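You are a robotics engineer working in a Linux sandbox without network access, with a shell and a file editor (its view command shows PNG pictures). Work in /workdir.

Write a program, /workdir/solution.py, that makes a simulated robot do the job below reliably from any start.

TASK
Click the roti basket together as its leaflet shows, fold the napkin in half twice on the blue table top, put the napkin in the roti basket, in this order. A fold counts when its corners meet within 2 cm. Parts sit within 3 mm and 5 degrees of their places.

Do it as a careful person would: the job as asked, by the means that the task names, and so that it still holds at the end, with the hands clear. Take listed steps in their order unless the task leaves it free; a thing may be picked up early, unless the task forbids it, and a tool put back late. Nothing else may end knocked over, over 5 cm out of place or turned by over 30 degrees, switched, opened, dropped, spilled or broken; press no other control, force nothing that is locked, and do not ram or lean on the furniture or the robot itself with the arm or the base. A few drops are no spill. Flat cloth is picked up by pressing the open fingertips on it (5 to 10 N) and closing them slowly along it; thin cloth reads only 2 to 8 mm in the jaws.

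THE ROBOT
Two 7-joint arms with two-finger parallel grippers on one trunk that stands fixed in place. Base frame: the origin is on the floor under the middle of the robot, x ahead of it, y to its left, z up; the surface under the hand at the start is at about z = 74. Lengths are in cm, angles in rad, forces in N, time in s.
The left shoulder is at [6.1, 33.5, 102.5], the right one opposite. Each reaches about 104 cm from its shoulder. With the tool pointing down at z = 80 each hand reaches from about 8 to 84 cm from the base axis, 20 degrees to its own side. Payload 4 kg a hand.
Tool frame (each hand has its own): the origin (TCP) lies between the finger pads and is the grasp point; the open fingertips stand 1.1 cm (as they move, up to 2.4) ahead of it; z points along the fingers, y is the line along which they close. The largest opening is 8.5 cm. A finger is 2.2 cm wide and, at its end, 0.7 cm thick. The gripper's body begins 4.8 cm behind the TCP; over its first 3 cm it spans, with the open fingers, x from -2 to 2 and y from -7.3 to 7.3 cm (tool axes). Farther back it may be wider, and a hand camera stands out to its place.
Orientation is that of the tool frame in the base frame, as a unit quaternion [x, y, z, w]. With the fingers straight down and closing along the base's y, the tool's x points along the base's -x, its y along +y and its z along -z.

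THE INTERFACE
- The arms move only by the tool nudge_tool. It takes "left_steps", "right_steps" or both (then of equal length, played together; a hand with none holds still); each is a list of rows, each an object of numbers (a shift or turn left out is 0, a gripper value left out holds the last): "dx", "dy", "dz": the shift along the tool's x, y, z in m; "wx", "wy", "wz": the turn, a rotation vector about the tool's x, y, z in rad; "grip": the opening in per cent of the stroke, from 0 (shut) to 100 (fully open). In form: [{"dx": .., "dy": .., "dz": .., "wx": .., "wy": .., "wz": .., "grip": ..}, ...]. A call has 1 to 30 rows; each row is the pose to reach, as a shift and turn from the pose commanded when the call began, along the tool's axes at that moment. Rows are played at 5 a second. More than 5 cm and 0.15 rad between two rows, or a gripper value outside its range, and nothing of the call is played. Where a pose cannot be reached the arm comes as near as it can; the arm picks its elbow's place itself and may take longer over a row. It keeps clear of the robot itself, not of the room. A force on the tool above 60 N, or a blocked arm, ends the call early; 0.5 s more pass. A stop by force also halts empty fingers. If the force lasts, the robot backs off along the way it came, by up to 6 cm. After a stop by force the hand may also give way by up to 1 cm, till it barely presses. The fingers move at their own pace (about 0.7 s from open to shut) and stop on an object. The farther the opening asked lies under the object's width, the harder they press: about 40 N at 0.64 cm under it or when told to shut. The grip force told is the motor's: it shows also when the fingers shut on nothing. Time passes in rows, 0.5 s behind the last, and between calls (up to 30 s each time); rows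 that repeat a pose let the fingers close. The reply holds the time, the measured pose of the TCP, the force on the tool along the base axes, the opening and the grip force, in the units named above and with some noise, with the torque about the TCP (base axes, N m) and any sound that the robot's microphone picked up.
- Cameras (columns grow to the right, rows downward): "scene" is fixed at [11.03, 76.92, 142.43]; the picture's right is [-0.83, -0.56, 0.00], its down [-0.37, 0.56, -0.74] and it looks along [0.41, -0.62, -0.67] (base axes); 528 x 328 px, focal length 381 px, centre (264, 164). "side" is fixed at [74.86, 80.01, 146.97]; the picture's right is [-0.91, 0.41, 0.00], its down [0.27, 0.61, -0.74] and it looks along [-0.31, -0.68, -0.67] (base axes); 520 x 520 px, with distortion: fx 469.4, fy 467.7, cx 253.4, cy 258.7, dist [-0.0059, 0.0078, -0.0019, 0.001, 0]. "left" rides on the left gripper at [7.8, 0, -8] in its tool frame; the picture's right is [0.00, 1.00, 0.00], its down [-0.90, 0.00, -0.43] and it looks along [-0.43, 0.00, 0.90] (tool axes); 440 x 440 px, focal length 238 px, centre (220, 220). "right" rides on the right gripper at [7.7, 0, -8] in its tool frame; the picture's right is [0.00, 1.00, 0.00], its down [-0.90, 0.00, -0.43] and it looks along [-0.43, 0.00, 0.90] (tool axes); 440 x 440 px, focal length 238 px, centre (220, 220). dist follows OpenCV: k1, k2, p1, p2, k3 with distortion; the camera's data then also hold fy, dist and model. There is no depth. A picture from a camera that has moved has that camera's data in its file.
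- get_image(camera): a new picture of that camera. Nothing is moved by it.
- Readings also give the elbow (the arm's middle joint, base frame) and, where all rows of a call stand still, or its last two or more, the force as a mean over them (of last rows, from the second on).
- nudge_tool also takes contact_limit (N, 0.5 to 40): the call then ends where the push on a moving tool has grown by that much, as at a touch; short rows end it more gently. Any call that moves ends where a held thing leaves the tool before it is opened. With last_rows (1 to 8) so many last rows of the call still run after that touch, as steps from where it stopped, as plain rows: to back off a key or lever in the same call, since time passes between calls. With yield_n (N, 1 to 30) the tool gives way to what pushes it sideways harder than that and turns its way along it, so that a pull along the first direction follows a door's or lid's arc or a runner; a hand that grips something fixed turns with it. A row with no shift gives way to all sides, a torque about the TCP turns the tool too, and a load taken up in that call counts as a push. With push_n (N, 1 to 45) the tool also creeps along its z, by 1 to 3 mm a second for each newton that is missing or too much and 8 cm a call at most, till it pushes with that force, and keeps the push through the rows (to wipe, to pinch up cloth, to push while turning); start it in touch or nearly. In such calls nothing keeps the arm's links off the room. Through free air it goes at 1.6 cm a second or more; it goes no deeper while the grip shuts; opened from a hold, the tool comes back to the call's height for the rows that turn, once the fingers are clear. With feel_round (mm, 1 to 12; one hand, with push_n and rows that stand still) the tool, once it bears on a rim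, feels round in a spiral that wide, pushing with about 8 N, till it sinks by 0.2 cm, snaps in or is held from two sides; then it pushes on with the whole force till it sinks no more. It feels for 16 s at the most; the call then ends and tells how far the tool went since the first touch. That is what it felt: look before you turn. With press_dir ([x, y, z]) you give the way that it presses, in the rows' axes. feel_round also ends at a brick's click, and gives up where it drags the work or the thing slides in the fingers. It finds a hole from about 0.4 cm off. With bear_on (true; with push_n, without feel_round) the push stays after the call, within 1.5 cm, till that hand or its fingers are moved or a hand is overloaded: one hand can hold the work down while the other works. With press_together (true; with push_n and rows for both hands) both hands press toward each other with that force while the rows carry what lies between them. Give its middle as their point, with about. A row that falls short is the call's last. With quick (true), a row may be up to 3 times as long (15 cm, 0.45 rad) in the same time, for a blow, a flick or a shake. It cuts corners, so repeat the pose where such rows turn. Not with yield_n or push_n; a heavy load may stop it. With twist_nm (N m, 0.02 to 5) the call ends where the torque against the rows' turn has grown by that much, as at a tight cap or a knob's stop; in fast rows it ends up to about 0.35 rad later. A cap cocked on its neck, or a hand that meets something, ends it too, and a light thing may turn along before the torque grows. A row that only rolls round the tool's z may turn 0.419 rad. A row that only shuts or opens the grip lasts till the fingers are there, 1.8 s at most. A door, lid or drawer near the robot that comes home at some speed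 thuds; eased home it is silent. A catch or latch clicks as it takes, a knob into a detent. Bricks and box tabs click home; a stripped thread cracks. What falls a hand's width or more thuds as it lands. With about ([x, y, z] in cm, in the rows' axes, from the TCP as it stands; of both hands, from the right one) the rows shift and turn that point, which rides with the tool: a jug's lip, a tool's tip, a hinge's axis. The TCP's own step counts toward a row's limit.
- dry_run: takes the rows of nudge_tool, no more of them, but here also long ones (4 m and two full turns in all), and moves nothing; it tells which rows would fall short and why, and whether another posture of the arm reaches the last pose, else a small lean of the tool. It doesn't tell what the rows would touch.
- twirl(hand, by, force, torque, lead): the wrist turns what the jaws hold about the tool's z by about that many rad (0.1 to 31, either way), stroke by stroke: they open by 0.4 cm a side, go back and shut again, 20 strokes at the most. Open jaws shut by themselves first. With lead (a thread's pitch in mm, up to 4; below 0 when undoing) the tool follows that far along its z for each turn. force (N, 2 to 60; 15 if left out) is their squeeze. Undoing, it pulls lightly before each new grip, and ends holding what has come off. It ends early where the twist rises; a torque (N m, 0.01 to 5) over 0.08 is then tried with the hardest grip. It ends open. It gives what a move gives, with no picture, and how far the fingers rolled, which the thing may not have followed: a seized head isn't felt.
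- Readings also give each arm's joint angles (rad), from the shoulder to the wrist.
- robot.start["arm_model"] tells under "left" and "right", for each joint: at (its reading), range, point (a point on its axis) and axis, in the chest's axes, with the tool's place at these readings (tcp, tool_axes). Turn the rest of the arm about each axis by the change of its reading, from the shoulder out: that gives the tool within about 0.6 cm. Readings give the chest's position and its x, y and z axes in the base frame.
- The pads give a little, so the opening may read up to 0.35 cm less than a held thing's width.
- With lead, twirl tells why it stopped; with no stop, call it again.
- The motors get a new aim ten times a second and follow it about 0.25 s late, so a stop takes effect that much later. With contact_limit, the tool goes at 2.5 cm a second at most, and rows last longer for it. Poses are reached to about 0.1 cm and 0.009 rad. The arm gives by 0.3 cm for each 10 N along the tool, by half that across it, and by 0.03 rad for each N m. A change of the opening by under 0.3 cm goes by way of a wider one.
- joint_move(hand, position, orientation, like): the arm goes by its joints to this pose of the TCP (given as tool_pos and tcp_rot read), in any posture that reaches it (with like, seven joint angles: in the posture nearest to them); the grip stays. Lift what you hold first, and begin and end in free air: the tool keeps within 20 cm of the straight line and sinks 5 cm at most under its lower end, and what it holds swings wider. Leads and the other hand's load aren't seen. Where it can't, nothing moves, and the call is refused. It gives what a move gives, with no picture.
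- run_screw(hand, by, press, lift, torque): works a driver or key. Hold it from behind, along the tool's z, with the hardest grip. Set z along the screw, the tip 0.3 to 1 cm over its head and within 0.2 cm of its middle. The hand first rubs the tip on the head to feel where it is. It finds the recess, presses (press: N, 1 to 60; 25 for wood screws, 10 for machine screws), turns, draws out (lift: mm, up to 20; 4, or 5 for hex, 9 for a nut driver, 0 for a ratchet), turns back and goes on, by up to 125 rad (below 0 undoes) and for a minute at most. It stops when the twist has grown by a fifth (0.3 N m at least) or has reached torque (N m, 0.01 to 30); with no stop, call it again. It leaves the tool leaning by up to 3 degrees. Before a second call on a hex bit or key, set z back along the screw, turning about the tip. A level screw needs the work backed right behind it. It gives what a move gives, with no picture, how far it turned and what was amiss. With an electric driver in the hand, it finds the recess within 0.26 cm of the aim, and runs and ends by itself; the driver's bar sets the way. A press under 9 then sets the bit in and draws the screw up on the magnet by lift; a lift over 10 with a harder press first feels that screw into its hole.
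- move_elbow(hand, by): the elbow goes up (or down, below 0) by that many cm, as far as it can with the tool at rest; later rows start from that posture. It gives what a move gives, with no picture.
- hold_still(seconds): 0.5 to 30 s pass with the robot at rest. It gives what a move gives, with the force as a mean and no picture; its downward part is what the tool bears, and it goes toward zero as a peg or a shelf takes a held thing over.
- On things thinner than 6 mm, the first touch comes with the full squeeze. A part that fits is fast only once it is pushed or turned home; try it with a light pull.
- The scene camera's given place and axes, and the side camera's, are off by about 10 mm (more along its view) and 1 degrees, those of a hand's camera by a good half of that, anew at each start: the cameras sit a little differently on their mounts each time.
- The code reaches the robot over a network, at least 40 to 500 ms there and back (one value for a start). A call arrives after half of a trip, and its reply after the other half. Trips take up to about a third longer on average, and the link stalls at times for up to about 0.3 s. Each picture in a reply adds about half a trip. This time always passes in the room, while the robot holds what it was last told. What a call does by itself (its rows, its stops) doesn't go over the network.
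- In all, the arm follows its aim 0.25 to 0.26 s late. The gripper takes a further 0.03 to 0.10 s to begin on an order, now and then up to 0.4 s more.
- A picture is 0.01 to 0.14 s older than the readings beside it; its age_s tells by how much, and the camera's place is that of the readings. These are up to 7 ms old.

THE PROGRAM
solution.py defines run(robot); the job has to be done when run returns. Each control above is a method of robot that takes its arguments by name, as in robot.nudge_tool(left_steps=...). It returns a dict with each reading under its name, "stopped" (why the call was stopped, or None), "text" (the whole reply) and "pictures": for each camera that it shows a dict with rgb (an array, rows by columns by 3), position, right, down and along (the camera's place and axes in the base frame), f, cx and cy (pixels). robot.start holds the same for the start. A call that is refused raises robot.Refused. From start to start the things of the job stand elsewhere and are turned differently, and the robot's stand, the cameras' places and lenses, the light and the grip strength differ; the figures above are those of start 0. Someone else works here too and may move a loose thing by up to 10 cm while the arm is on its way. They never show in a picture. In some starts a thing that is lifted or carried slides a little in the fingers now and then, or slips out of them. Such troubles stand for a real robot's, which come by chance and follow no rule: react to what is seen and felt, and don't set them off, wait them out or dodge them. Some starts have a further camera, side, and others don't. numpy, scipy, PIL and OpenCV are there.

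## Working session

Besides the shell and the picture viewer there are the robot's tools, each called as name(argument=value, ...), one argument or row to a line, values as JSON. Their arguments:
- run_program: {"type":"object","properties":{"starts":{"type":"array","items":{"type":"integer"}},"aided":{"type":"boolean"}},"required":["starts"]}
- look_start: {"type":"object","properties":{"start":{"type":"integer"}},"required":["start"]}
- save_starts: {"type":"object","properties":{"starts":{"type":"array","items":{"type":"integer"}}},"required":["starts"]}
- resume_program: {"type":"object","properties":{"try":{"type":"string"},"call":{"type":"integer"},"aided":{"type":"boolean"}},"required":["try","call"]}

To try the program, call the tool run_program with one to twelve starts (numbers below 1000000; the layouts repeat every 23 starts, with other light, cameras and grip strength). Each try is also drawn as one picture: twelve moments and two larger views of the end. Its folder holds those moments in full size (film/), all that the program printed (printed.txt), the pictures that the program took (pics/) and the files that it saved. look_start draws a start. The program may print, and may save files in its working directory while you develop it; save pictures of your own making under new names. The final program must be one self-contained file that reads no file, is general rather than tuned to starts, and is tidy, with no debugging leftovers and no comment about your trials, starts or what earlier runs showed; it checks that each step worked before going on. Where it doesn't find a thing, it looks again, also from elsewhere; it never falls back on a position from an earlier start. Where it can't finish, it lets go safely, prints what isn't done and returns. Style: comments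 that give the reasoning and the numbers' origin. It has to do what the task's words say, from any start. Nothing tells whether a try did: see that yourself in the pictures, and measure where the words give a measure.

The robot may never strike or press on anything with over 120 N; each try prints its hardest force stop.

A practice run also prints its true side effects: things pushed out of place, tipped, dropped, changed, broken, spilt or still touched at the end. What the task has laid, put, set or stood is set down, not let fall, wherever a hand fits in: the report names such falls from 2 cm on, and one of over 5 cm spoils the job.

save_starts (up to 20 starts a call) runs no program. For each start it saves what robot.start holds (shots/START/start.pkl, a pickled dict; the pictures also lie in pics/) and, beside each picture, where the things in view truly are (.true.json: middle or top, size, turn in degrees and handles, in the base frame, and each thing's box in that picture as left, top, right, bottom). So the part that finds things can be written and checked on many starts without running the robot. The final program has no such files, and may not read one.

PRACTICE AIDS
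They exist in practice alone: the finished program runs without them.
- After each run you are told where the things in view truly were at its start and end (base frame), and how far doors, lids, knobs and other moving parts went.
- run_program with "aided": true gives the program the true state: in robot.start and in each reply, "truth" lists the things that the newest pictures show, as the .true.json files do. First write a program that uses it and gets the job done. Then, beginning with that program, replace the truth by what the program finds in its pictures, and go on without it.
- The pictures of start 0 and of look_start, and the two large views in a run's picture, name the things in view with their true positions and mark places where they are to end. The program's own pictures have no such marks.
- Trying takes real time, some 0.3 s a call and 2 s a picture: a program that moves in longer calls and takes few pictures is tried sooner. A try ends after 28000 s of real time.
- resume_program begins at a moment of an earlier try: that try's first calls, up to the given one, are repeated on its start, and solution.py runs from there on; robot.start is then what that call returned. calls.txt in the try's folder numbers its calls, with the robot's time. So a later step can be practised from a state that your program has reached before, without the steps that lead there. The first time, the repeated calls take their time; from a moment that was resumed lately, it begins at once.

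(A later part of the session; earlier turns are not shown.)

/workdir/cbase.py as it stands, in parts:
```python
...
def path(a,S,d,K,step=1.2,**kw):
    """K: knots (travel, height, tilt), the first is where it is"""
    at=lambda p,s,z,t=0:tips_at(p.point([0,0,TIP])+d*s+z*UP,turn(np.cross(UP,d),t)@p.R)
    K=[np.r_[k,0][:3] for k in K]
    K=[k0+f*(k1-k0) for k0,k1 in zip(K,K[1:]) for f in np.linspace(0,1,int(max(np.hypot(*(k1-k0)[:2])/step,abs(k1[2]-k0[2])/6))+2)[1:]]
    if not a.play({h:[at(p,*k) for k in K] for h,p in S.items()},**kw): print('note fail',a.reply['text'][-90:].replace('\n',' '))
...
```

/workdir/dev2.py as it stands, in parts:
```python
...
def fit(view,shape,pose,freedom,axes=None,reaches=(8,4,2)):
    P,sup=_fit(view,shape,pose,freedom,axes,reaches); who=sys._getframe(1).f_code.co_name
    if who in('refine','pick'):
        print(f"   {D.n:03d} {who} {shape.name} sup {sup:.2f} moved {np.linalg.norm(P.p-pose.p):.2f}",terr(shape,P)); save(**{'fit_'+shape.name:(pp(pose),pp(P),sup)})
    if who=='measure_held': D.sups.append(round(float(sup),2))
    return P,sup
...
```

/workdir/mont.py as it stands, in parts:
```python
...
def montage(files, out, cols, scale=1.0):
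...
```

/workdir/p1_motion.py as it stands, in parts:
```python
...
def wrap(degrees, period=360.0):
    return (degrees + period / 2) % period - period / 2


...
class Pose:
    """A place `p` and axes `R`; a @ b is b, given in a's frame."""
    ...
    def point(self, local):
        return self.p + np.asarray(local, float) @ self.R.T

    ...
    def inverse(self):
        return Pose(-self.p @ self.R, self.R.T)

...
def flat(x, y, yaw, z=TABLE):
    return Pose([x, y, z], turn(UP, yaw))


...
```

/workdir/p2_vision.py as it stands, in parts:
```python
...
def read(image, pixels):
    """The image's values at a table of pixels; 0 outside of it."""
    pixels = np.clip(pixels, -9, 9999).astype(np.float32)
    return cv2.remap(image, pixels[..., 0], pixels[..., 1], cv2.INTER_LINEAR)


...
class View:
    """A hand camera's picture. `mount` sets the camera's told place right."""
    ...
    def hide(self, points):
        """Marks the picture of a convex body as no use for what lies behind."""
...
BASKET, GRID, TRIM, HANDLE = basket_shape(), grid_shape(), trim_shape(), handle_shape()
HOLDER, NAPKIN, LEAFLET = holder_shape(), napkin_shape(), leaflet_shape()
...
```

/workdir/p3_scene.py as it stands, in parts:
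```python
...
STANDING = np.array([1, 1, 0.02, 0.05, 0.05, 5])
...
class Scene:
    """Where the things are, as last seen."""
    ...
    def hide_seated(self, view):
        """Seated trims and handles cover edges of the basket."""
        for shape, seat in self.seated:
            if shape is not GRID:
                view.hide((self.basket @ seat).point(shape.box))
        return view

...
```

```bash
cd /workdir; sed -n 318,330p p2_vision.py; cat cbase.py c17.py
```

```text
def find_edges(view, colour, pixels, out, reach):
    """How far out from each pixel the colour ends, and how clearly. The colour
    tells which step in the picture is the edge; the step's steepest place,
    which blur does not shift, tells where it is."""
    offsets = np.arange(-reach - 2.5, reach + 2.6, 0.5)
    lines = pixels[:, None] + offsets[:, None] * out[:, None]
    rgb, own = read(view.rgb, lines), read(view.colour[colour], lines)
    slope = np.linalg.norm(rgb[:, 2:] - rgb[:, :-2], axis=-1)
    before, here, after = slope[:, 3:-5], slope[:, 4:-4], slope[:, 5:-3]
    clearly = (own[:, :-10] - own[:, 10:]) * read(view.clear, lines)[:, 10:]
    clearly *= ramp(here, 4, 16) * (here >= before) * (here >= after)
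    offsets = offsets[5:-5]
def pinch(a,S,W,F=7,n=None,above=0.7):
    n=n or int(round(W/0.37))
    g=W/STROKE*100
    T={h:p.shifted(above*UP) for h,p in S.items()}
    if W>5:
        tip=np.interp(g,[20,35,60,100],[2.42,2.35,2.06,1.08]); T={h:p.backed(tip-2.3) for h,p in T.items()}
    ok=a.move_both(T,step=2,grip=W); a.move_both(T)
    if not ok: say(a,'short False',*S)
    a.nudge(**{h+'_steps':[{}]*7 for h in S},push_n=F)
    rows=[{}]*2+[{'grip':min(100,x)} for x in np.linspace(g,0,n)]+[{'grip':0}]
    a.nudge(**{h+'_steps':rows for h in S},push_n=F); say(a,'pinched',*S)
def lay(a,S,d,end,prof,tag='',step=1.1,spin=0,cam='side'):
    """prof: (travel, height, tilt) knots; end: where the middle of the tips ends; spin: turn about the vertical while hanging"""
    if len(S)==2:
        h0,h1=S; u=unit(S[h1].p-S[h0].p); S={h0:S[h0].shifted(0.1*u),h1:S[h1].shifted(-0.1*u)}
    mid=np.mean([p.point([0,0,TIP]) for p in S.values()],0); to=at_height(end,mid[2])
    def at(p,s,z,t,f=1,g=1):
        Rz=turn(UP,spin*g)
        return tips_at(mid+f*(to-mid+d*(s-prof[-1][0]))+Rz@(p.point([0,0,TIP])-mid)+z*UP,turn(np.cross(UP,d),t)@Rz@p.R)
    z0=prof[0][1]
    if spin: K=[(0,z0*f,0,0,0) for f in np.linspace(0.1,1,10)]+[(0,z0,0,f,f) for f in (1-np.cos(np.linspace(0,np.pi,21)[1:]))/2]
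    else: K=[(0,z0*min(1,f*1.3),0,f,0) for f in np.linspace(0,1,int(np.linalg.norm(at(S[h0],*prof[0]).p-S[h0].p)/1.5)+2)[1:]]
    ok=a.play({h:[at(p,*k) for k in K] for h,p in S.items()})
    if not ok: print('note upfail',a.reply['text'][-90:].replace('\n',' '))
    if tag: nap(a,'hang'+tag,cam)
    K=[np.array(k0)+f*(np.array(k1)-k0) for k0,k1 in zip(prof,prof[1:]) for f in np.linspace(0,1,int(max(np.hypot(k1[0]-k0[0],k1[1]-k0[1])/step,abs(k1[2]-k0[2])/6))+2)[1:]]
    ok=a.play({h:[at(p,*k) for k in K] for h,p in S.items()})
    if not ok: print('note dnfail',a.reply['text'][-90:].replace('\n',' '))
    if tag: nap(a,'laid'+tag,cam)
def release(a,S,d,far=3,op=2.1,rise=2.5):
    E={h:a.pose(h) for h in S}
    a.play({h:[E[h]]*3 for h in S},grip=op)
    a.play({h:[E[h].shifted(d*far*f+rise*f*UP) for f in np.linspace(0.1,1,6)]+[E[h].shifted(d*far+(rise+6*f)*UP) for f in np.linspace(0.3,1,3)] for h in S})
def fold1(a,W=4.4):
    a.unwind('left',Pose([48,24,92],down(60))); a.unwind('right',Pose([48,-12,92],down(-60)))
    A,B,C,D=nap(a)
    ml,mr=(A+D)/2,(B+C)/2; u=unit(at_height(ml-mr,0)); yaw=azimuth(u)
    S={'left':tips_at(ml-3*u,down(yaw)),'right':tips_at(mr+3*u,down(yaw+180))}
    a.move_both({h:S[h].shifted(5*UP) for h in S},grip=W)
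    pinch(a,S,W,n=12)
    lay(a,S,heading(180),[41,8],[(0,17,0),(21,0.6,0)]); release(a,S,heading(180))
    return nap(a,'f1')
def sweep(a,E,out,b,o=0.6,F=8,L=7):
    """E: edge points per hand (left is the far one); out: outward direction"""
    yaw=azimuth(np.cross([0,np.sign(out[1]),0]*np.abs(out[1])+[out[0]*np.sign(out[1]),0,0] if 0 else out*np.sign(out[1]),UP)); W=b+o
    S={h:tips_at(at_height(E[h],74.2)+out*(o-b)/2,down(yaw+(0 if h=='left' else 180),-L)) for h in E}
    a.move_both({h:S[h].shifted(5*UP) for h in S},grip=W)
    T={h:S[h].shifted(0.8*UP) for h in S}; a.move_both(T,step=2); a.move_both(T)
    a.nudge(**{h+'_steps':[{}]*7 for h in S},push_n=F)
    ws=list(np.linspace(W,0,int(W/0.34)+1))+[0]*4
    a.nudge(**{h+'_steps':[{'grip':100*w/STROKE,'dy':-(out@S[h].R[:,1])*(W-w2)/200} for w,w2 in zip([W]+ws[:-1],ws)] for h in S},push_n=F)
    say(a,'pinched',*S)
    return {h:tips_at(at_height(E[h],74.0)-out*b,S[h].R) for h in S}
def path(a,S,d,K,step=1.2,**kw):
    """K: knots (travel, height, tilt), the first is where it is"""
    at=lambda p,s,z,t=0:tips_at(p.point([0,0,TIP])+d*s+z*UP,turn(np.cross(UP,d),t)@p.R)
    K=[np.r_[k,0][:3] for k in K]
    K=[k0+f*(k1-k0) for k0,k1 in zip(K,K[1:]) for f in np.linspace(0,1,int(max(np.hypot(*(k1-k0)[:2])/step,abs(k1[2]-k0[2])/6))+2)[1:]]
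    if not a.play({h:[at(p,*k) for k in K] for h,p in S.items()},**kw): print('note fail',a.reply['text'][-90:].replace('\n',' '))
def crease_pinch(a,E,out,b,o,lean,F=7,pin=1):
    W=b+o; u=np.cross(out,UP)
    S={h:tips_at(at_height(E[h],74.3)+out*(o-b)/2,down(azimuth(u)+(0 if h=='left' else 180),-lean[h])) for h in E}
    a.move_both({h:S[h].shifted(7*UP) for h in S},grip=W)
    T={h:S[h].shifted(1.2*UP) for h in S}; a.move_both(T,step=2); a.move_both(T)
    a.nudge(**{h+'_steps':[{}]*8 for h in S},push_n=F)
    ws=list(np.linspace(W,0,int(W/0.34)+1))+[0]*4
    a.nudge(**{h+'_steps':[{'grip':100*w/STROKE,'dy':-pin*(out@S[h].R[:,1])*(W-w2)/200} for w,w2 in zip([W]+ws[:-1],ws)] for h in S},push_n=F)
    say(a,'pinched',*S)
    return {h:tips_at(at_height(E[h],74.0)-out*(b*pin+(1-pin)*(b-o)/2),S[h].R) for h in S}
def start_fold(a,O):
    a.unwind('left',Pose([48,24,92],down(60))); a.unwind('right',Pose([48,-12,92],down(-60)))
    A,B,C,D=nap(a)
    ml,mr=(A+D)/2,(B+C)/2; u=unit(at_height(ml-mr,0)); yaw=azimuth(u); d=np.cross(UP,u)
    S={'left':tips_at(ml-3*u,down(yaw)),'right':tips_at(mr+3*u,down(yaw+180))}
    a.move_both({h:S[h].shifted(5*UP) for h in S},grip=4.4)
    pinch(a,S,4.4,n=12)
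    lay(a,S,d,O,[(0,17,0),(21,0.6,0)]); release(a,['left'],d)
    a.move('left',Pose([42,42,92],down(80))); nap(a,'f1')
    return u,d,S['right'].R,np.linalg.norm(ml-mr)/2-3
def scoop(a,h,e,inw,th,b,o=1.0,F=6,pin=1):
    """e: point on the nose; inw: direction into the cloth"""
    W=(b+o)/np.cos(np.radians(th)); Rr=down(wrap(azimuth(inw)-90,180),th,azimuth(inw)); c=Rr[:,1]*np.sign(Rr[:,1]@inw)
    tip=lambda w:np.interp(w/STROKE*100,[20,35,60,100],[2.42,2.35,2.06,1.08])
    def at(w,adv,z): return Pose(at_height(e,74+z+0.7*np.sin(np.radians(th)))+inw*(adv-o)+c*w/2,Rr).backed(tip(w))
    a.move(h,at(W,0,7),grip=W); a.move(h,at(W,0,1.2),step=2)
    a.nudge(**{h+'_steps':[{}]*8},push_n=F)
    P0=at(W,0,0); ws=list(np.linspace(W,0,int(W/0.34)+1))+[0]*4; rows=[]
    for w,w2 in zip([W]+ws[:-1],ws):
        q=P0.local(at(w2,(W-w2)*np.cos(np.radians(th))*pin,0).p-(tip(W)-tip(w2))*Rr[:,2]*0)
        rows.append({'grip':100*w/STROKE,'dy':q[1]/100,'dz':q[2]/100})
    a.nudge(**{h+'_steps':rows},push_n=F); say(a,'pinched',h)
    return a.pose(h)
def twofold(a,O,end=180,ins=3,flatten=True,dr=0):
    h,g='right','left'; W=4.2
    a.unwind('left',Pose([48,24,92],down(60))); a.unwind('right',Pose([48,-12,92],down(-60)))
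    A,B,C,D=nap(a)
    ml,mr=(A+D)/2,(B+C)/2; u=unit(at_height(ml-mr,0)); yaw=azimuth(u); d=np.cross(UP,u)
    S={'left':tips_at(ml-ins*u,down(yaw)),'right':tips_at(mr+ins*u,down(yaw+180))}
    a.move_both({h:S[h].shifted(5*UP) for h in S},grip=W)
    pinch(a,S,W,n=12); a.nudge(left_steps=[{}]*2,right_steps=[{}]*2)
    lay(a,S,d,O,[(0,17,0),(21,0.6,0)]); release(a,[g],d)
    a.move(g,Pose([42,44,94],down(80))); c1=nap(a,'f1')
    R0=S[h].R; r=np.linalg.norm(ml-mr)/2-ins
    def at(t,z): return tips_at(O+turn(UP,t)@(-u)*(np.sqrt(r*r-max(0,z-1.6)**2)+dr*t/180)+z*UP,turn(UP,t)@R0)
    def go(*K,n=6): a.play({h:[at(*(np.array(k0)+f*(np.array(k1)-k0))) for k0,k1 in zip(K,K[1:]) for f in np.linspace(0,1,2+int(max(abs(k1[0]-k0[0])/n,abs(k1[1]-k0[1])/(n/4))))[1:]]})
    E=(end,1.6); go((0,0.7),(15,4),(45,6),(135,6),(end-15,4),E); c2=nap(a,'a0')
    M=at(*E).point([0,0,TIP]); R=at(*E).R
    T=lambda s,z,t=0,w=0:tips_at(at_height(M,74+z)+d*s+w*u,turn(np.cross(UP,-d),-t)@R)
    a.move(h,T(0,1.6),T(0,1.6),grip=1.5); a.move(h,T(0.5,3),T(1,6),step=0.8)
    if flatten:
        a.move(h,T(-1,5),grip=0); a.move(h,T(-0.5,2.5),T(1.3,1.0),step=0.6); a.nudge(right_steps=[{}]*8,push_n=3)
        P=a.pose(h); a.play({h:[P.shifted(d*f) for f in np.linspace(0.2,1.2,6)]},push_n=2)
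        a.move(h,a.pose(h).shifted(6*UP),step=1.5)
    c4=nap(a,'pr'); print('RES',0,end,ins,dr,*c2.ravel(),*c4.ravel())
    a.move(h,Pose(O-d*2+22*UP,down(0))); shot(a,h,'over')
    return u,d,c4
def main(robot,k):
    a=Arms(robot); h='right'; O=np.array([39,8,74.]); phi=(0,15,30)[k%3]; back=(0,-30)[k//3%2]; H=(6.5,9)[k//6]
    u,d,c4=twofold(a,O,end=179)
    K=np.array(tru(a,'napkin')[0]['corners']); nose=np.sort((K-O)@u)[:2].mean(); print('K',K.tolist(),nose)
    O=O+nose*u+d*((c4[0]-O)@d+12.6)
    e,inw,th,b=(O+1.0*d+0.3*u,unit(u-d),10,4.2)
    P=scoop(a,h,e,inw,th,b); op=a.opening(h)
    c5=nap(a,'pin3'); print('RES',1,0,op,k,*c4.ravel(),*c5.ravel())
    t0=P.point([0,0,TIP]); w0=azimuth(inw)
    G=lambda p,z,way,th=0:tips_at(at_height(p,74+z),down(way-90,th,way))
    Bk=flat(50.5,-26.1,-97); w1=83+phi; q=lambda s:Bk.p+heading(w1)*s; s1=-7.5-phi/30
    mid=(t0+q(17))/2
    a.move(h,G(t0-inw,2.5,w0,th),G(mid,H-2,(w0+2*w1)/3,th/2),G(q(17),H-0.5,w1),G(q(12),H,w1),step=1.2); c6=nap(a,'lift3'); print('RES',2,phi,H,k,*c5.ravel(),*c6.ravel())
    end=G(q(s1),2.6,w1,back)
    a.move(h,G(q(3),H,w1,back/2),G(q(s1+3.5),5,w1,back),end,step=1.1); c8=nap(a,'laid3')
    a.move(h,end,end,grip=2.5); a.move(h,end.backed(3),G(q(-2),15,83),step=1); c9=nap(a,'f3'); shot(a,h,'f3r')
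    print('RES',3,phi,back,H,*c4.ravel(),*c9.ravel())
```

```bash
cd /workdir && cat vt.py mont.py; ls runs/036_start18 | head -150 | tr '\n' ' '; W=200 ./L 036 9 | tail -22; W=200 ./L 036 13 | tail -25
```

```text
import itertools,glob,pickle,sys,time,os
for f in('p1_motion.py','p2_vision.py'): exec(open(f).read())
np.set_printoptions(precision=2,suppress=True,linewidth=200)
from mont import montage
ID=Pose(np.zeros(3),np.eye(3))
def load(f): return pickle.load(open(f,'rb'))
S34=(1,2,3,7,9,10,11,13,18,19,20,22)
def tpose(t):
    n=t['name']; x,y,z=t['centre']
    dy,dz={'steam grid':(90,-0.05),'rim trim':(0,0.65),'basket handle':(90,2.05),'roti basket':(0,-2.25)}[n]
    return flat(x,y,t['yaw']+dy,z+dz)
def tru(d,name): return [t for t in d['truth'] if t['name']==name and 'centre' in t]
M=load('v/mounts34.pkl')
def tool_of(d): h=d['cam']; return Pose(d['last'][h+'_tool_pos'],Rotation.from_quat(d['last'][h+'_tcp_rot']).as_matrix())
def mk(d,m):
    v=View(d['pic'],m,tool_of(d),d['last'][d['cam']+'_opening']); v.tool=tool_of(d); return v
def V(s,n):
    f=glob.glob(f'runs/034_start{s}/{n:02d}_*.pkl' if isinstance(n,int) else f'runs/034_start{s}/*{n}*.pkl'); d=load(sorted(f)[0]); m=M[s,d['cam'][0]]
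    return mk(d,small_pose(np.r_[m[:3],np.degrees(m[3:])])),d
def nums(P): return np.r_[P.p,np.degrees(Rotation.from_matrix(P.R).as_rotvec())]
NAME={'basket':'roti basket','grid':'steam grid','trim':'rim trim','handle':'basket handle'}
def err(P,T):
    e=T.inverse()@P; return np.r_[e.p,wrap(e.yaw,180)]
def overlay(v,z=2,crop=None):
    im=cv2.resize(v.rgb[...,::-1].astype(np.uint8),None,fx=z,fy=z,interpolation=cv2.INTER_CUBIC); px,out,off,w,g,_=v.last
    for p,o,f,ww,gg in zip(px,out,off,w,g):
        q=(p+(f+gg)*o+.5)*z-.5; cv2.circle(im,tuple(int(x) for x in np.round(q)),1,(0,200,0) if ww>.5 and abs(gg)<1 else (255,0,255) if ww>.5 else (0,255,255),-1)
    return im if crop is None else im[crop[1]*z:crop[3]*z,crop[0]*z:crop[2]*z]
import sys, cv2, numpy as np
def montage(files, out, cols, scale=1.0):
    ims=[cv2.imread(f) if isinstance(f,str) else f for f in files]
    ims=[i for i in ims if i is not None]
    if scale!=1: ims=[cv2.resize(i,None,fx=scale,fy=scale,interpolation=cv2.INTER_CUBIC) for i in ims]
    h=max(i.shape[0] for i in ims); w=max(i.shape[1] for i in ims)
    rows=(len(ims)+cols-1)//cols
    M=np.zeros((rows*h,cols*w,3),np.uint8)
    for k,i in enumerate(ims):
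        M[k//cols*h:k//cols*h+i.shape[0],k%cols*w:k%cols*w+i.shape[1]]=i
    cv2.imwrite(out,M)
if __name__=='__main__':
    montage(sys.argv[4:],sys.argv[1],int(sys.argv[2]),float(sys.argv[3]))
001_first_look_l.pkl 001_first_look_l.png 002_first_look_r.pkl 002_first_look_r.png 003_survey_r.pkl 003_survey_r.png 004_calibrate_l.pkl 004_calibrate_l.png 005_calibrate_l.pkl 005_calibrate_l.png 006_calibrate_l.pkl 006_calibrate_l.png 007_calibrate_l.pkl 007_calibrate_l.png 008_calibrate_l.pkl 008_calibrate_l.png 009_calibrate_r.pkl 009_calibrate_r.png 010_calibrate_r.pkl 010_calibrate_r.png 011_calibrate_r.pkl 011_calibrate_r.png 012_calibrate_r.pkl 012_calibrate_r.png 013_calibrate_r.pkl 013_calibrate_r.png 014_survey_r.pkl 014_survey_r.png 015_survey_l.pkl 015_survey_l.png 016_survey_r.pkl 016_survey_r.png 017_approach_r.pkl 017_approach_r.png 018_approach_r.pkl 018_approach_r.png 019_pick_r.pkl 019_pick_r.png 020_measure_held_r.pkl 020_measure_held_r.png 021_aim_r.pkl 021_aim_r.png 022_in_r.pkl 022_in_r.png 023_approach_r.pkl 023_approach_r.png 024_approach_r.pkl 024_approach_r.png 025_survey_r.pkl 025_survey_r.png 026_survey_l.pkl 026_survey_l.png 027_approach_l.pkl 027_approach_l.png 028_approach_l.pkl 028_approach_l.png 029_pick_l.pkl 029_pick_l.png 030_approach_r.pkl 030_approach_r.png 031_approach_r.pkl 031_approach_r.png 032_pick_r.pkl 032_pick_r.png 033_measure_held_r.pkl 033_measure_held_r.png 034_aim_r.pkl 034_aim_r.png 035_in_r.pkl 035_in_r.png 036_approach_r.pkl 036_approach_r.png 037_approach_r.pkl 037_approach_r.png 038_pick_r.pkl 038_pick_r.png 039_measure_held_r.pkl 039_measure_held_r.png 040_aim_r.pkl 040_aim_r.png 041_aim_r.pkl 041_aim_r.png 042_in_r.pkl 042_in_r.png 043_measure_held_r.pkl 043_measure_held_r.png 044_aim_r.pkl 044_aim_r.png 045_aim_r.pkl 045_aim_r.png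 046_in_r.pkl 046_in_r.png 047_approach_r.pkl 047_approach_r.png 048_approach_r.pkl 048_approach_r.png 049_pick_r.pkl 049_pick_r.png 050_measure_held_r.pkl 050_measure_held_r.png 051_aim_r.pkl 051_aim_r.png 052_in_r.pkl 052_in_r.png 053_approach_r.pkl 053_approach_r.png 054_approach_r.pkl 054_approach_r.png 055_move_basket_r.pkl 055_move_basket_r.png 056_approach_r.pkl 056_approach_r.png 057_approach_r.pkl 057_approach_r.png 058_pick_r.pkl 058_pick_r.png 059_measure_held_r.pkl 059_measure_held_r.png 060_aim_r.pkl 060_aim_r.png 061_in_r.pkl 061_in_r.png 062_measure_held_r.pkl 062_measure_held_r.png 063_aim_r.pkl 063_aim_r.png 064_in_r.pkl 064_in_r.png 065_measure_held_r.pkl 065_measure_held_r.png 066_aim_r.pkl 066_aim_r.png 067_in_r.pkl 067_in_r.png 068_measure_held_r.pkl 068_measure_held_r.png 069_aim_r.pkl 069_aim_r.png 070_in_r.pkl 070_in_r.png 071_measure_held_r.pkl 071_measure_held_r.png 072_aim_r.pkl 072_aim_r.png 073_in_r.pkl 073_in_r.png calls.txt film film.png log.txt    065 refine basket sup 0.40 moved 0.73 err [0.21 0.56 0.1 ] -0.3 tilt 0.1/0
   066 refine basket sup 0.76 moved 0.08 err [0.13 0.57 0.1 ] -0.8 tilt 0.0/0
    ! r 353.9 [ 71.3  -36.99  83.79] F [0.2, 1.2, 0.4] S 9 (right hand):  by as much as was asked; the commanded pose now lies on th
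RES handle NO short 0.84->0.84 F [0.2, 1.2, 0.4] true [ 0.53 -0.02  1.3 ] -1 tilt 3
   068 held [0.33, 0.8, 0.79, 0.26, 0.8, 0.4] change [ 0.09 -0.07  0.41  3.1  -3.67  0.07] err [0.11 0.09 0.08] 0.3 tilt 4.8/3
   069 refine basket sup 0.71 moved 0.07 err [0.13 0.5  0.1 ] -0.8 tilt 0.1/0
   070 refine basket sup 0.44 moved 10.05 err [ 0.28 10.55  0.08] -0.4 tilt 0.0/0
   071 refine basket sup 0.00 moved 0.00 err [ 0.28 10.55  0.08] -0.4 tilt 0.0/0
   072 refine basket sup 0.57 moved 0.02 err [-0.02  0.09  0.09] -0.2 tilt 0.0/0
    ! r 392.8 [ 71.25 -37.58  83.02] F [0.7, -0.8, 0.2] S 21 (right hand):  by as much as was asked; the commanded pose now lies on t
RES handle NO short 0.51->0.51 F [0.7, -0.8, 0.2] true [0.11 0.13 1.1 ] -2 tilt 2
   074 held [0.43, 0.72, 0.9, 0.19, 0.84, 0.66] change [-0.08 -0.15  0.55  2.2  -3.72 -0.81] err [ 0.18  0.09 -0.01] 0.3 tilt 4.4/3
   075 refine basket sup 0.50 moved 1.27 err [0.2  1.27 0.08] -0.5 tilt 0.1/0
   076 refine basket sup 0.65 moved 0.04 err [0.22 1.24 0.08] -0.1 tilt 0.1/0
RES handle NO short -0.10->-1.35 F [0.0, 0.9, 0.1] true [ 1.46 -0.2  -1.3 ] -1 tilt 5
   078 held [0.85, 0.91, 0.67, 0.85, 0.92, 0.91] change [ 0.   -0.01  0.01  0.1   0.16 -0.25] err [ 0.19  0.18 -0.05] 0.6 tilt 0.2/4
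   079 refine basket sup 0.65 moved 0.09 err [0.23 1.24 0.08] -0.3 tilt 0.2/0
RES handle NO short -0.11->-1.32 F [0.1, 0.2, -0.9] true [ 1.36 -0.22 -1.3 ] -1 tilt 4
   081 held [0.86, 0.92, 0.65, 0.87, 0.91, 0.92] change [ 0.01 -0.01 -0.01 -0.03  0.2  -0.15] err [0.3  0.17 0.03] 0.6 tilt 0.3/4
   082 refine basket sup 0.61 moved 0.13 err [0.2  1.27 0.07] -0.3 tilt 0.2/0
RES handle NO short -0.20->-1.33 F [0.5, 0.2, 0.3] true [ 1.45 -0.11 -1.3 ] 0 tilt 4
<run_path>.Trouble: a handle does not go into its place
   028 refine grid sup 1.00 moved 0.01 err [0.02 0.09 0.07] -0.2 tilt 0.0/0
   029 refine grid sup 0.99 moved 0.02 err [0.04 0.09 0.06] -0.2 tilt 0.0/0
   030 pick grid sup 0.98 moved 0.14 err [ 0.03  0.03 -0.02] -0.0 tilt 0.0/0
   grip 0.4 17.7
   031 held [0.87, 0.87, 0.5, 0.73, 0.87, 0.87] change [ 0.    0.    0.   -0.03  0.    0.02] err [0.01 0.13 0.01] 0.6 tilt 0.2/0
   032 refine basket sup 0.75 moved 0.17 err [0.11 0.11 0.  ] 0.5 tilt 0.0/0
    ! r 219.9 [ 61.67 -38.32  78.04] F [-0.5, 0.2, 0.5] S 6 (right hand):  by as much as was asked; the commanded pose now lies on th
RES grid NO short 0.22->0.22 F [-0.5, 0.2, 0.5] true [ 0.   -0.25  0.2 ] 0 tilt 2
   034 held [0.87, 0.87, 0.62, 0.73, 0.87, 0.87] change [-0.   -0.03 -0.02 -0.81  0.02  0.05] err [ 0.01  0.05 -0.03] 0.6 tilt 0.6/1
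   035 refine basket sup 0.78 moved 0.03 err [ 0.11  0.09 -0.02] 0.6 tilt 0.0/0
    ! r 235.0 [ 61.7  -38.39  78.03] F [-0.1, 0.7, 0.4] S 5 (right hand):  by as much as was asked; the commanded pose now lies on th
RES grid NO short 0.23->0.23 F [-0.1, 0.7, 0.4] true [ 0.   -0.25  0.2 ] 0 tilt 2
   037 held [0.86, 0.86, 0.48, 0.72, 0.86, 0.86] change [-0.   -0.01 -0.   -0.89  0.14 -0.03] err [-0.01  0.05 -0.02] 0.1 tilt 0.8/1
   038 refine basket sup 0.76 moved 0.02 err [ 0.13  0.08 -0.02] 0.6 tilt 0.0/0
    ! r 249.8 [ 61.66 -38.48  78.01] F [-0.4, -0.2, 1.9] S 5 (right hand):  by as much as was asked; the commanded pose now lies on th
RES grid NO short 0.22->0.22 F [-0.4, -0.2, 1.9] true [ 0.   -0.35  0.2 ] 0 tilt 2
   040 held [0.87, 0.88, 0.78, 0.74, 0.88, 0.88] change [ 0.    0.    0.01 -0.48 -0.   -0.01] err [0.06 0.05 0.  ] 0.6 tilt 0.3/1
   041 refine basket sup 0.79 moved 0.05 err [ 0.08  0.09 -0.03] 0.7 tilt 0.0/0
    ! r 264.8 [ 61.68 -38.46  78.01] F [0.7, 0.1, 0.0] S 6 (right hand):  by as much as was asked; the commanded pose now lies on th
RES grid NO short 0.21->0.21 F [0.7, 0.1, 0.0] true [ 0.   -0.15  0.2 ] 1 tilt 2
   043 held [0.86, 0.86, 0.53, 0.73, 0.86, 0.86] change [-0.   -0.   -0.   -0.4  -0.    0.01] err [ 0.03  0.07 -0.01] 0.6 tilt 0.3/1
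   044 refine basket sup 0.81 moved 0.02 err [ 0.08  0.1  -0.02] 0.7 tilt 0.0/0
    ! r 279.9 [ 61.6  -38.48  78.  ] F [-0.3, -0.6, 1.3] S 6 (right hand):  by as much as was asked; the commanded pose now lies on th
RES grid NO short 0.20->0.20 F [-0.3, -0.6, 1.3] true [ 0.   -0.15  0.2 ] 0 tilt 2
<run_path>.Trouble: a grid does not go into its place
```

```bash
cd /workdir && cat > vu.py <<'EOF'
# offline prelude for pkl files of dev2.py
import itertools,glob,pickle,sys,time,os
for f in('p1_motion.py','p2_vision.py','p3_scene.py','p4_basket.py'): exec(open(f).read())
np.set_printoptions(precision=2,suppress=True,linewidth=200)
from mont import montage
def load(f): return pickle.load(open(f,'rb'))
SH={s.name:s for s in(BASKET,GRID,TRIM,HANDLE,HOLDER,NAPKIN,LEAFLET)}
NAME={'basket':'roti basket','grid':'steam grid','trim':'rim trim','handle':'basket handle'}
def tpose(t):
    n=t['name']; x,y,z=t['centre']
    dy,dz={'steam grid':(90,-0.05),'rim trim':(0,0.65),'basket handle':(90,2.05),'roti basket':(0,-2.25)}[n]
    return flat(x,y,t['yaw']+dy,z+dz)
def tru(d,name): return [t for t in d['truth'] if t['name']==name and 'centre' in t]
def tool_of(d): h=d['cam']; return Pose(d['last'][h+'_tool_pos'],Rotation.from_quat(d['last'][h+'_tcp_rot']).as_matrix())
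def mk(d): return View(d['pic'],Pose(*d['mount']),tool_of(d),d['last'][d['cam']+'_opening'])
def V(r,s,n):
    f=sorted(glob.glob(f'runs/{r:03d}_start{s}/{n:03d}_*.pkl' if isinstance(n,int) else f'runs/{r:03d}_start{s}/*{n}*.pkl'))[0]; d=load(f); return mk(d),d
def nums(P): return np.r_[P.p,np.degrees(Rotation.from_matrix(P.R).as_rotvec())]
def err(P,T): e=T.inverse()@P; return np.r_[e.p,wrap(e.yaw,180)]
def big(v,z=2): return cv2.resize(v.rgb[...,::-1].astype(np.uint8),None,fx=z,fy=z,interpolation=cv2.INTER_CUBIC)
def overlay(v,z=2,crop=None,im=None):
    im=big(v,z) if im is None else im; px,out,off,w,g,_=v.last
    for p,o,f,ww,gg in zip(px,out,off,w,g):
        q=(p+(f+gg)*o+.5)*z-.5; cv2.circle(im,tuple(int(x) for x in np.round(q)),1,(0,200,0) if ww>.5 and abs(gg)<1 else (255,0,255) if ww>.5 else (0,255,255),-1)
    return im if crop is None else im[crop[1]*z:crop[3]*z,crop[0]*z:crop[2]*z]
class FA:
    pass
def scene_of(d):
    s=Scene(FA()); s.near_edge,s.right_end=d['bounds']
    for n,v in d['loose'].items(): s.loose[SH[n]]=[Pose(*x) for x in v]
    s.seated=[(SH[n],Pose(*x)) for n,x in d['seated']]
    return s
def heldpose(r,s,n):
    for f in sorted(glob.glob(f'runs/{r:03d}_start{s}/*measure_held*.pkl'))[::-1]:
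        if int(os.path.basename(f)[:3])<=n:
            h=load(f)['held']; return SH[h[0]],Pose(*h[2])
EOF
cat > t20.py <<'EOF'
exec(open('vu.py').read())
ims=[]
for s,n in((18,60),(18,69),(7,53),(7,54),(7,79),(9,69)):
    v,d=V(36,s,n); sc=scene_of(d); sc.hide_seated(v); sh,h=heldpose(36,s,n); v.hide((v.camera@h).point(sh.box))
    P,sup=fit(v,BASKET,sc.basket,STANDING)
    ims.append(overlay(v,1) if hasattr(v,'last') else big(v,1))
montage(ims,'v/a.png',3,1.3)
EOF
python t20.py
```

```text
(no output)
```

View /workdir/v/a.png

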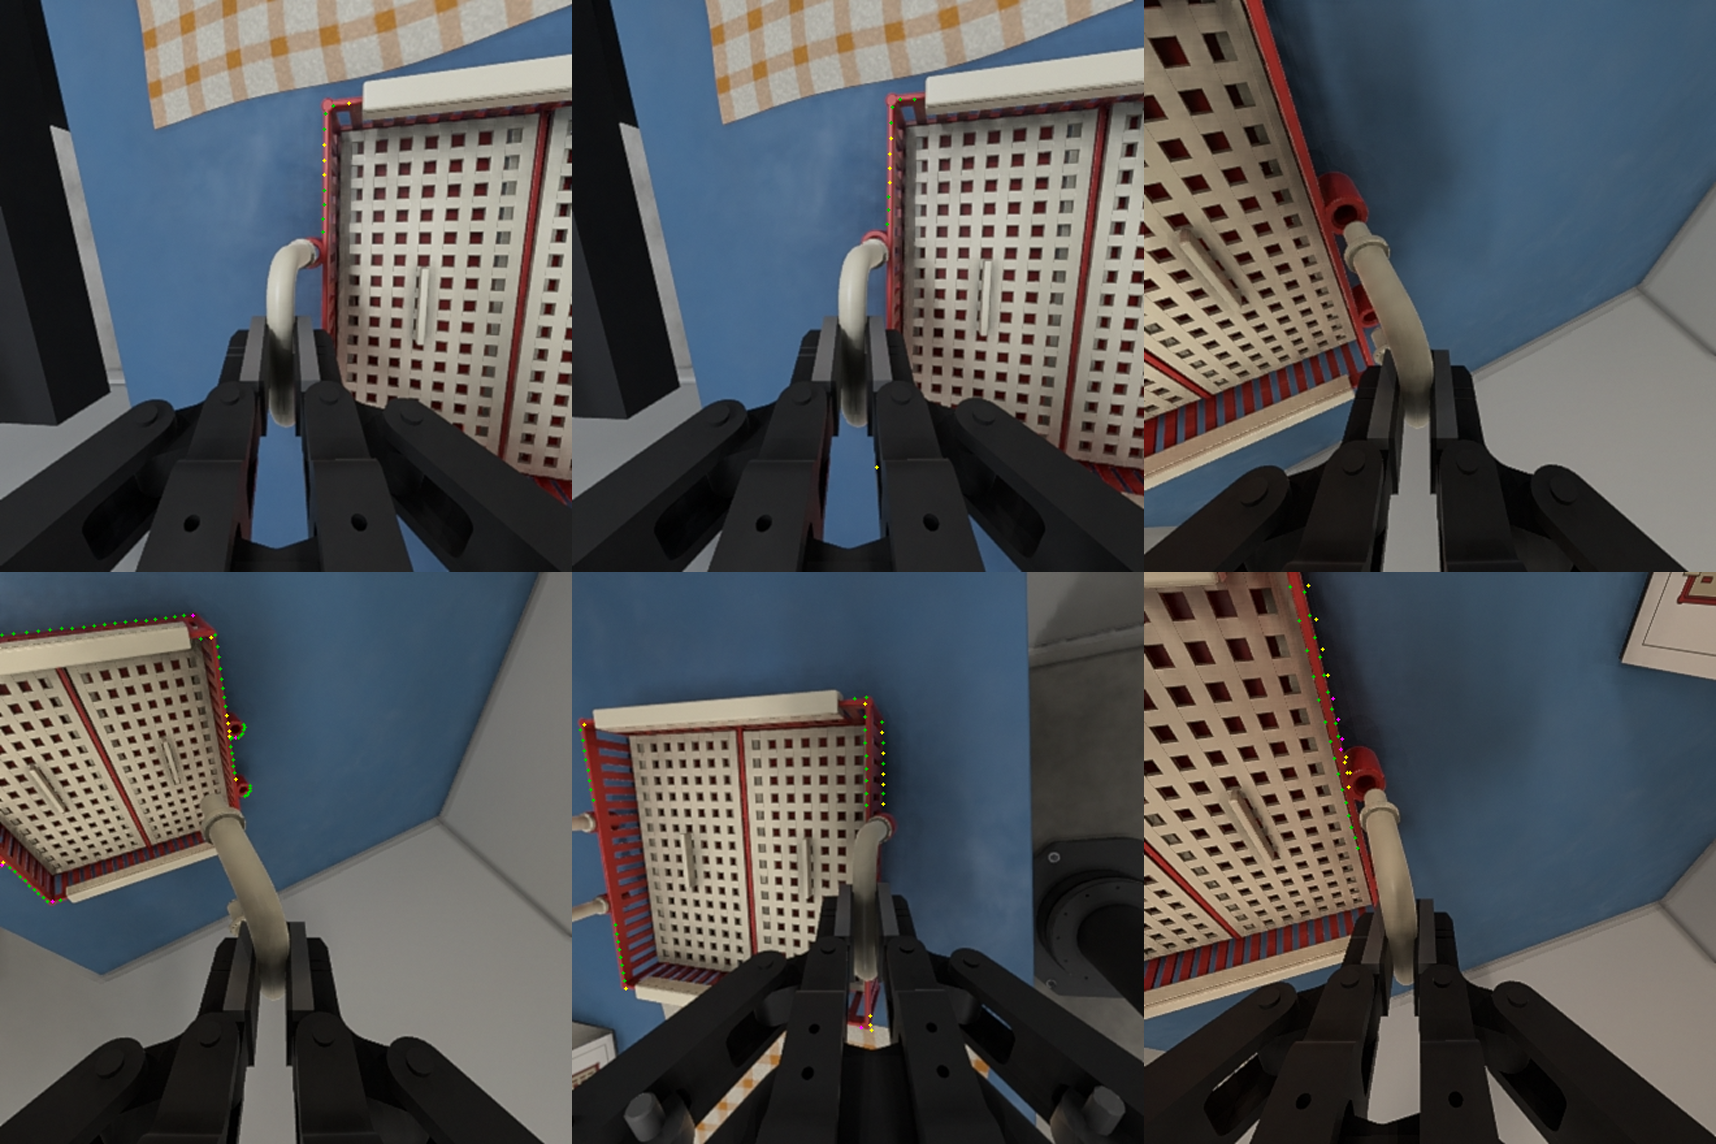

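```bash
cd /workdir && cat > t20.py <<'EOF'
exec(open('vu.py').read())
ims=[]
for s,n in((19,31),(13,32)):
    v,d=V(36,s,n); sc=scene_of(d); sc.hide_seated(v); sh,h=heldpose(36,s,n); v.hide((v.camera@h).point(sh.box))
    P,sup=fit(v,BASKET,sc.basket,STANDING)
    ims.append(overlay(v,2) if hasattr(v,'last') else big(v,2))
    print([t for t in d['truth'] if t['name'] in('roti basket','steam grid')], P.p,P.yaw,(v.camera@h).p,(v.camera@h).yaw)
montage(ims,'v/a.png',2,1)
EOF
python t20.py
```

```text
[{'name': 'roti basket', 'centre': [57.4, -40.6, 76.2], 'size': [23.4, 20.8, 4.5], 'yaw': -91.0, 'tilt': 0, 'foot_top_z': [74.0, 78.5]}, {'name': 'steam grid', 'centre': [57.3, -45.7, 75.2], 'size': [9.5, 19.5, 1.7], 'yaw': -91.0, 'tilt': 0, 'foot_top_z': [74.4, 76.1]}, {'name': 'steam grid', 'centre': [57.6, -36.3, 80.0], 'size': [9.5, 19.5, 1.7], 'yaw': 89.0, 'tilt': 0, 'foot_top_z': [79.1, 80.9]}, {'name': 'roti basket', 'top': [57.4, -40.6, 75.2], 'size': [19.6, 19.6], 'yaw': -91.0}] [ 57.43 -40.67  73.9 ] 88.24112404931664 [ 57.6  -36.16  79.88] 178.7774211735719
[{'name': 'roti basket', 'centre': [61.6, -43.2, 76.2], 'size': [23.4, 20.8, 4.5], 'yaw': -90.0, 'tilt': 0, 'foot_top_z': [74.0, 78.5]}, {'name': 'steam grid', 'centre': [61.7, -48.2, 75.2], 'size': [9.5, 19.5, 1.7], 'yaw': 91.0, 'tilt': 0, 'foot_top_z': [74.4, 76.1]}, {'name': 'steam grid', 'centre': [61.6, -38.6, 79.9], 'size': [9.5, 19.5, 1.7], 'yaw': -90.0, 'tilt': 0, 'foot_top_z': [79.0, 80.8]}, {'name': 'roti basket', 'top': [61.6, -43.2, 75.2], 'size': [19.6, 19.6], 'yaw': -90.0}] [ 61.71 -43.31  73.95] 90.50622685569198 [ 61.68 -38.56  79.85] 0.5979319572802627
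```

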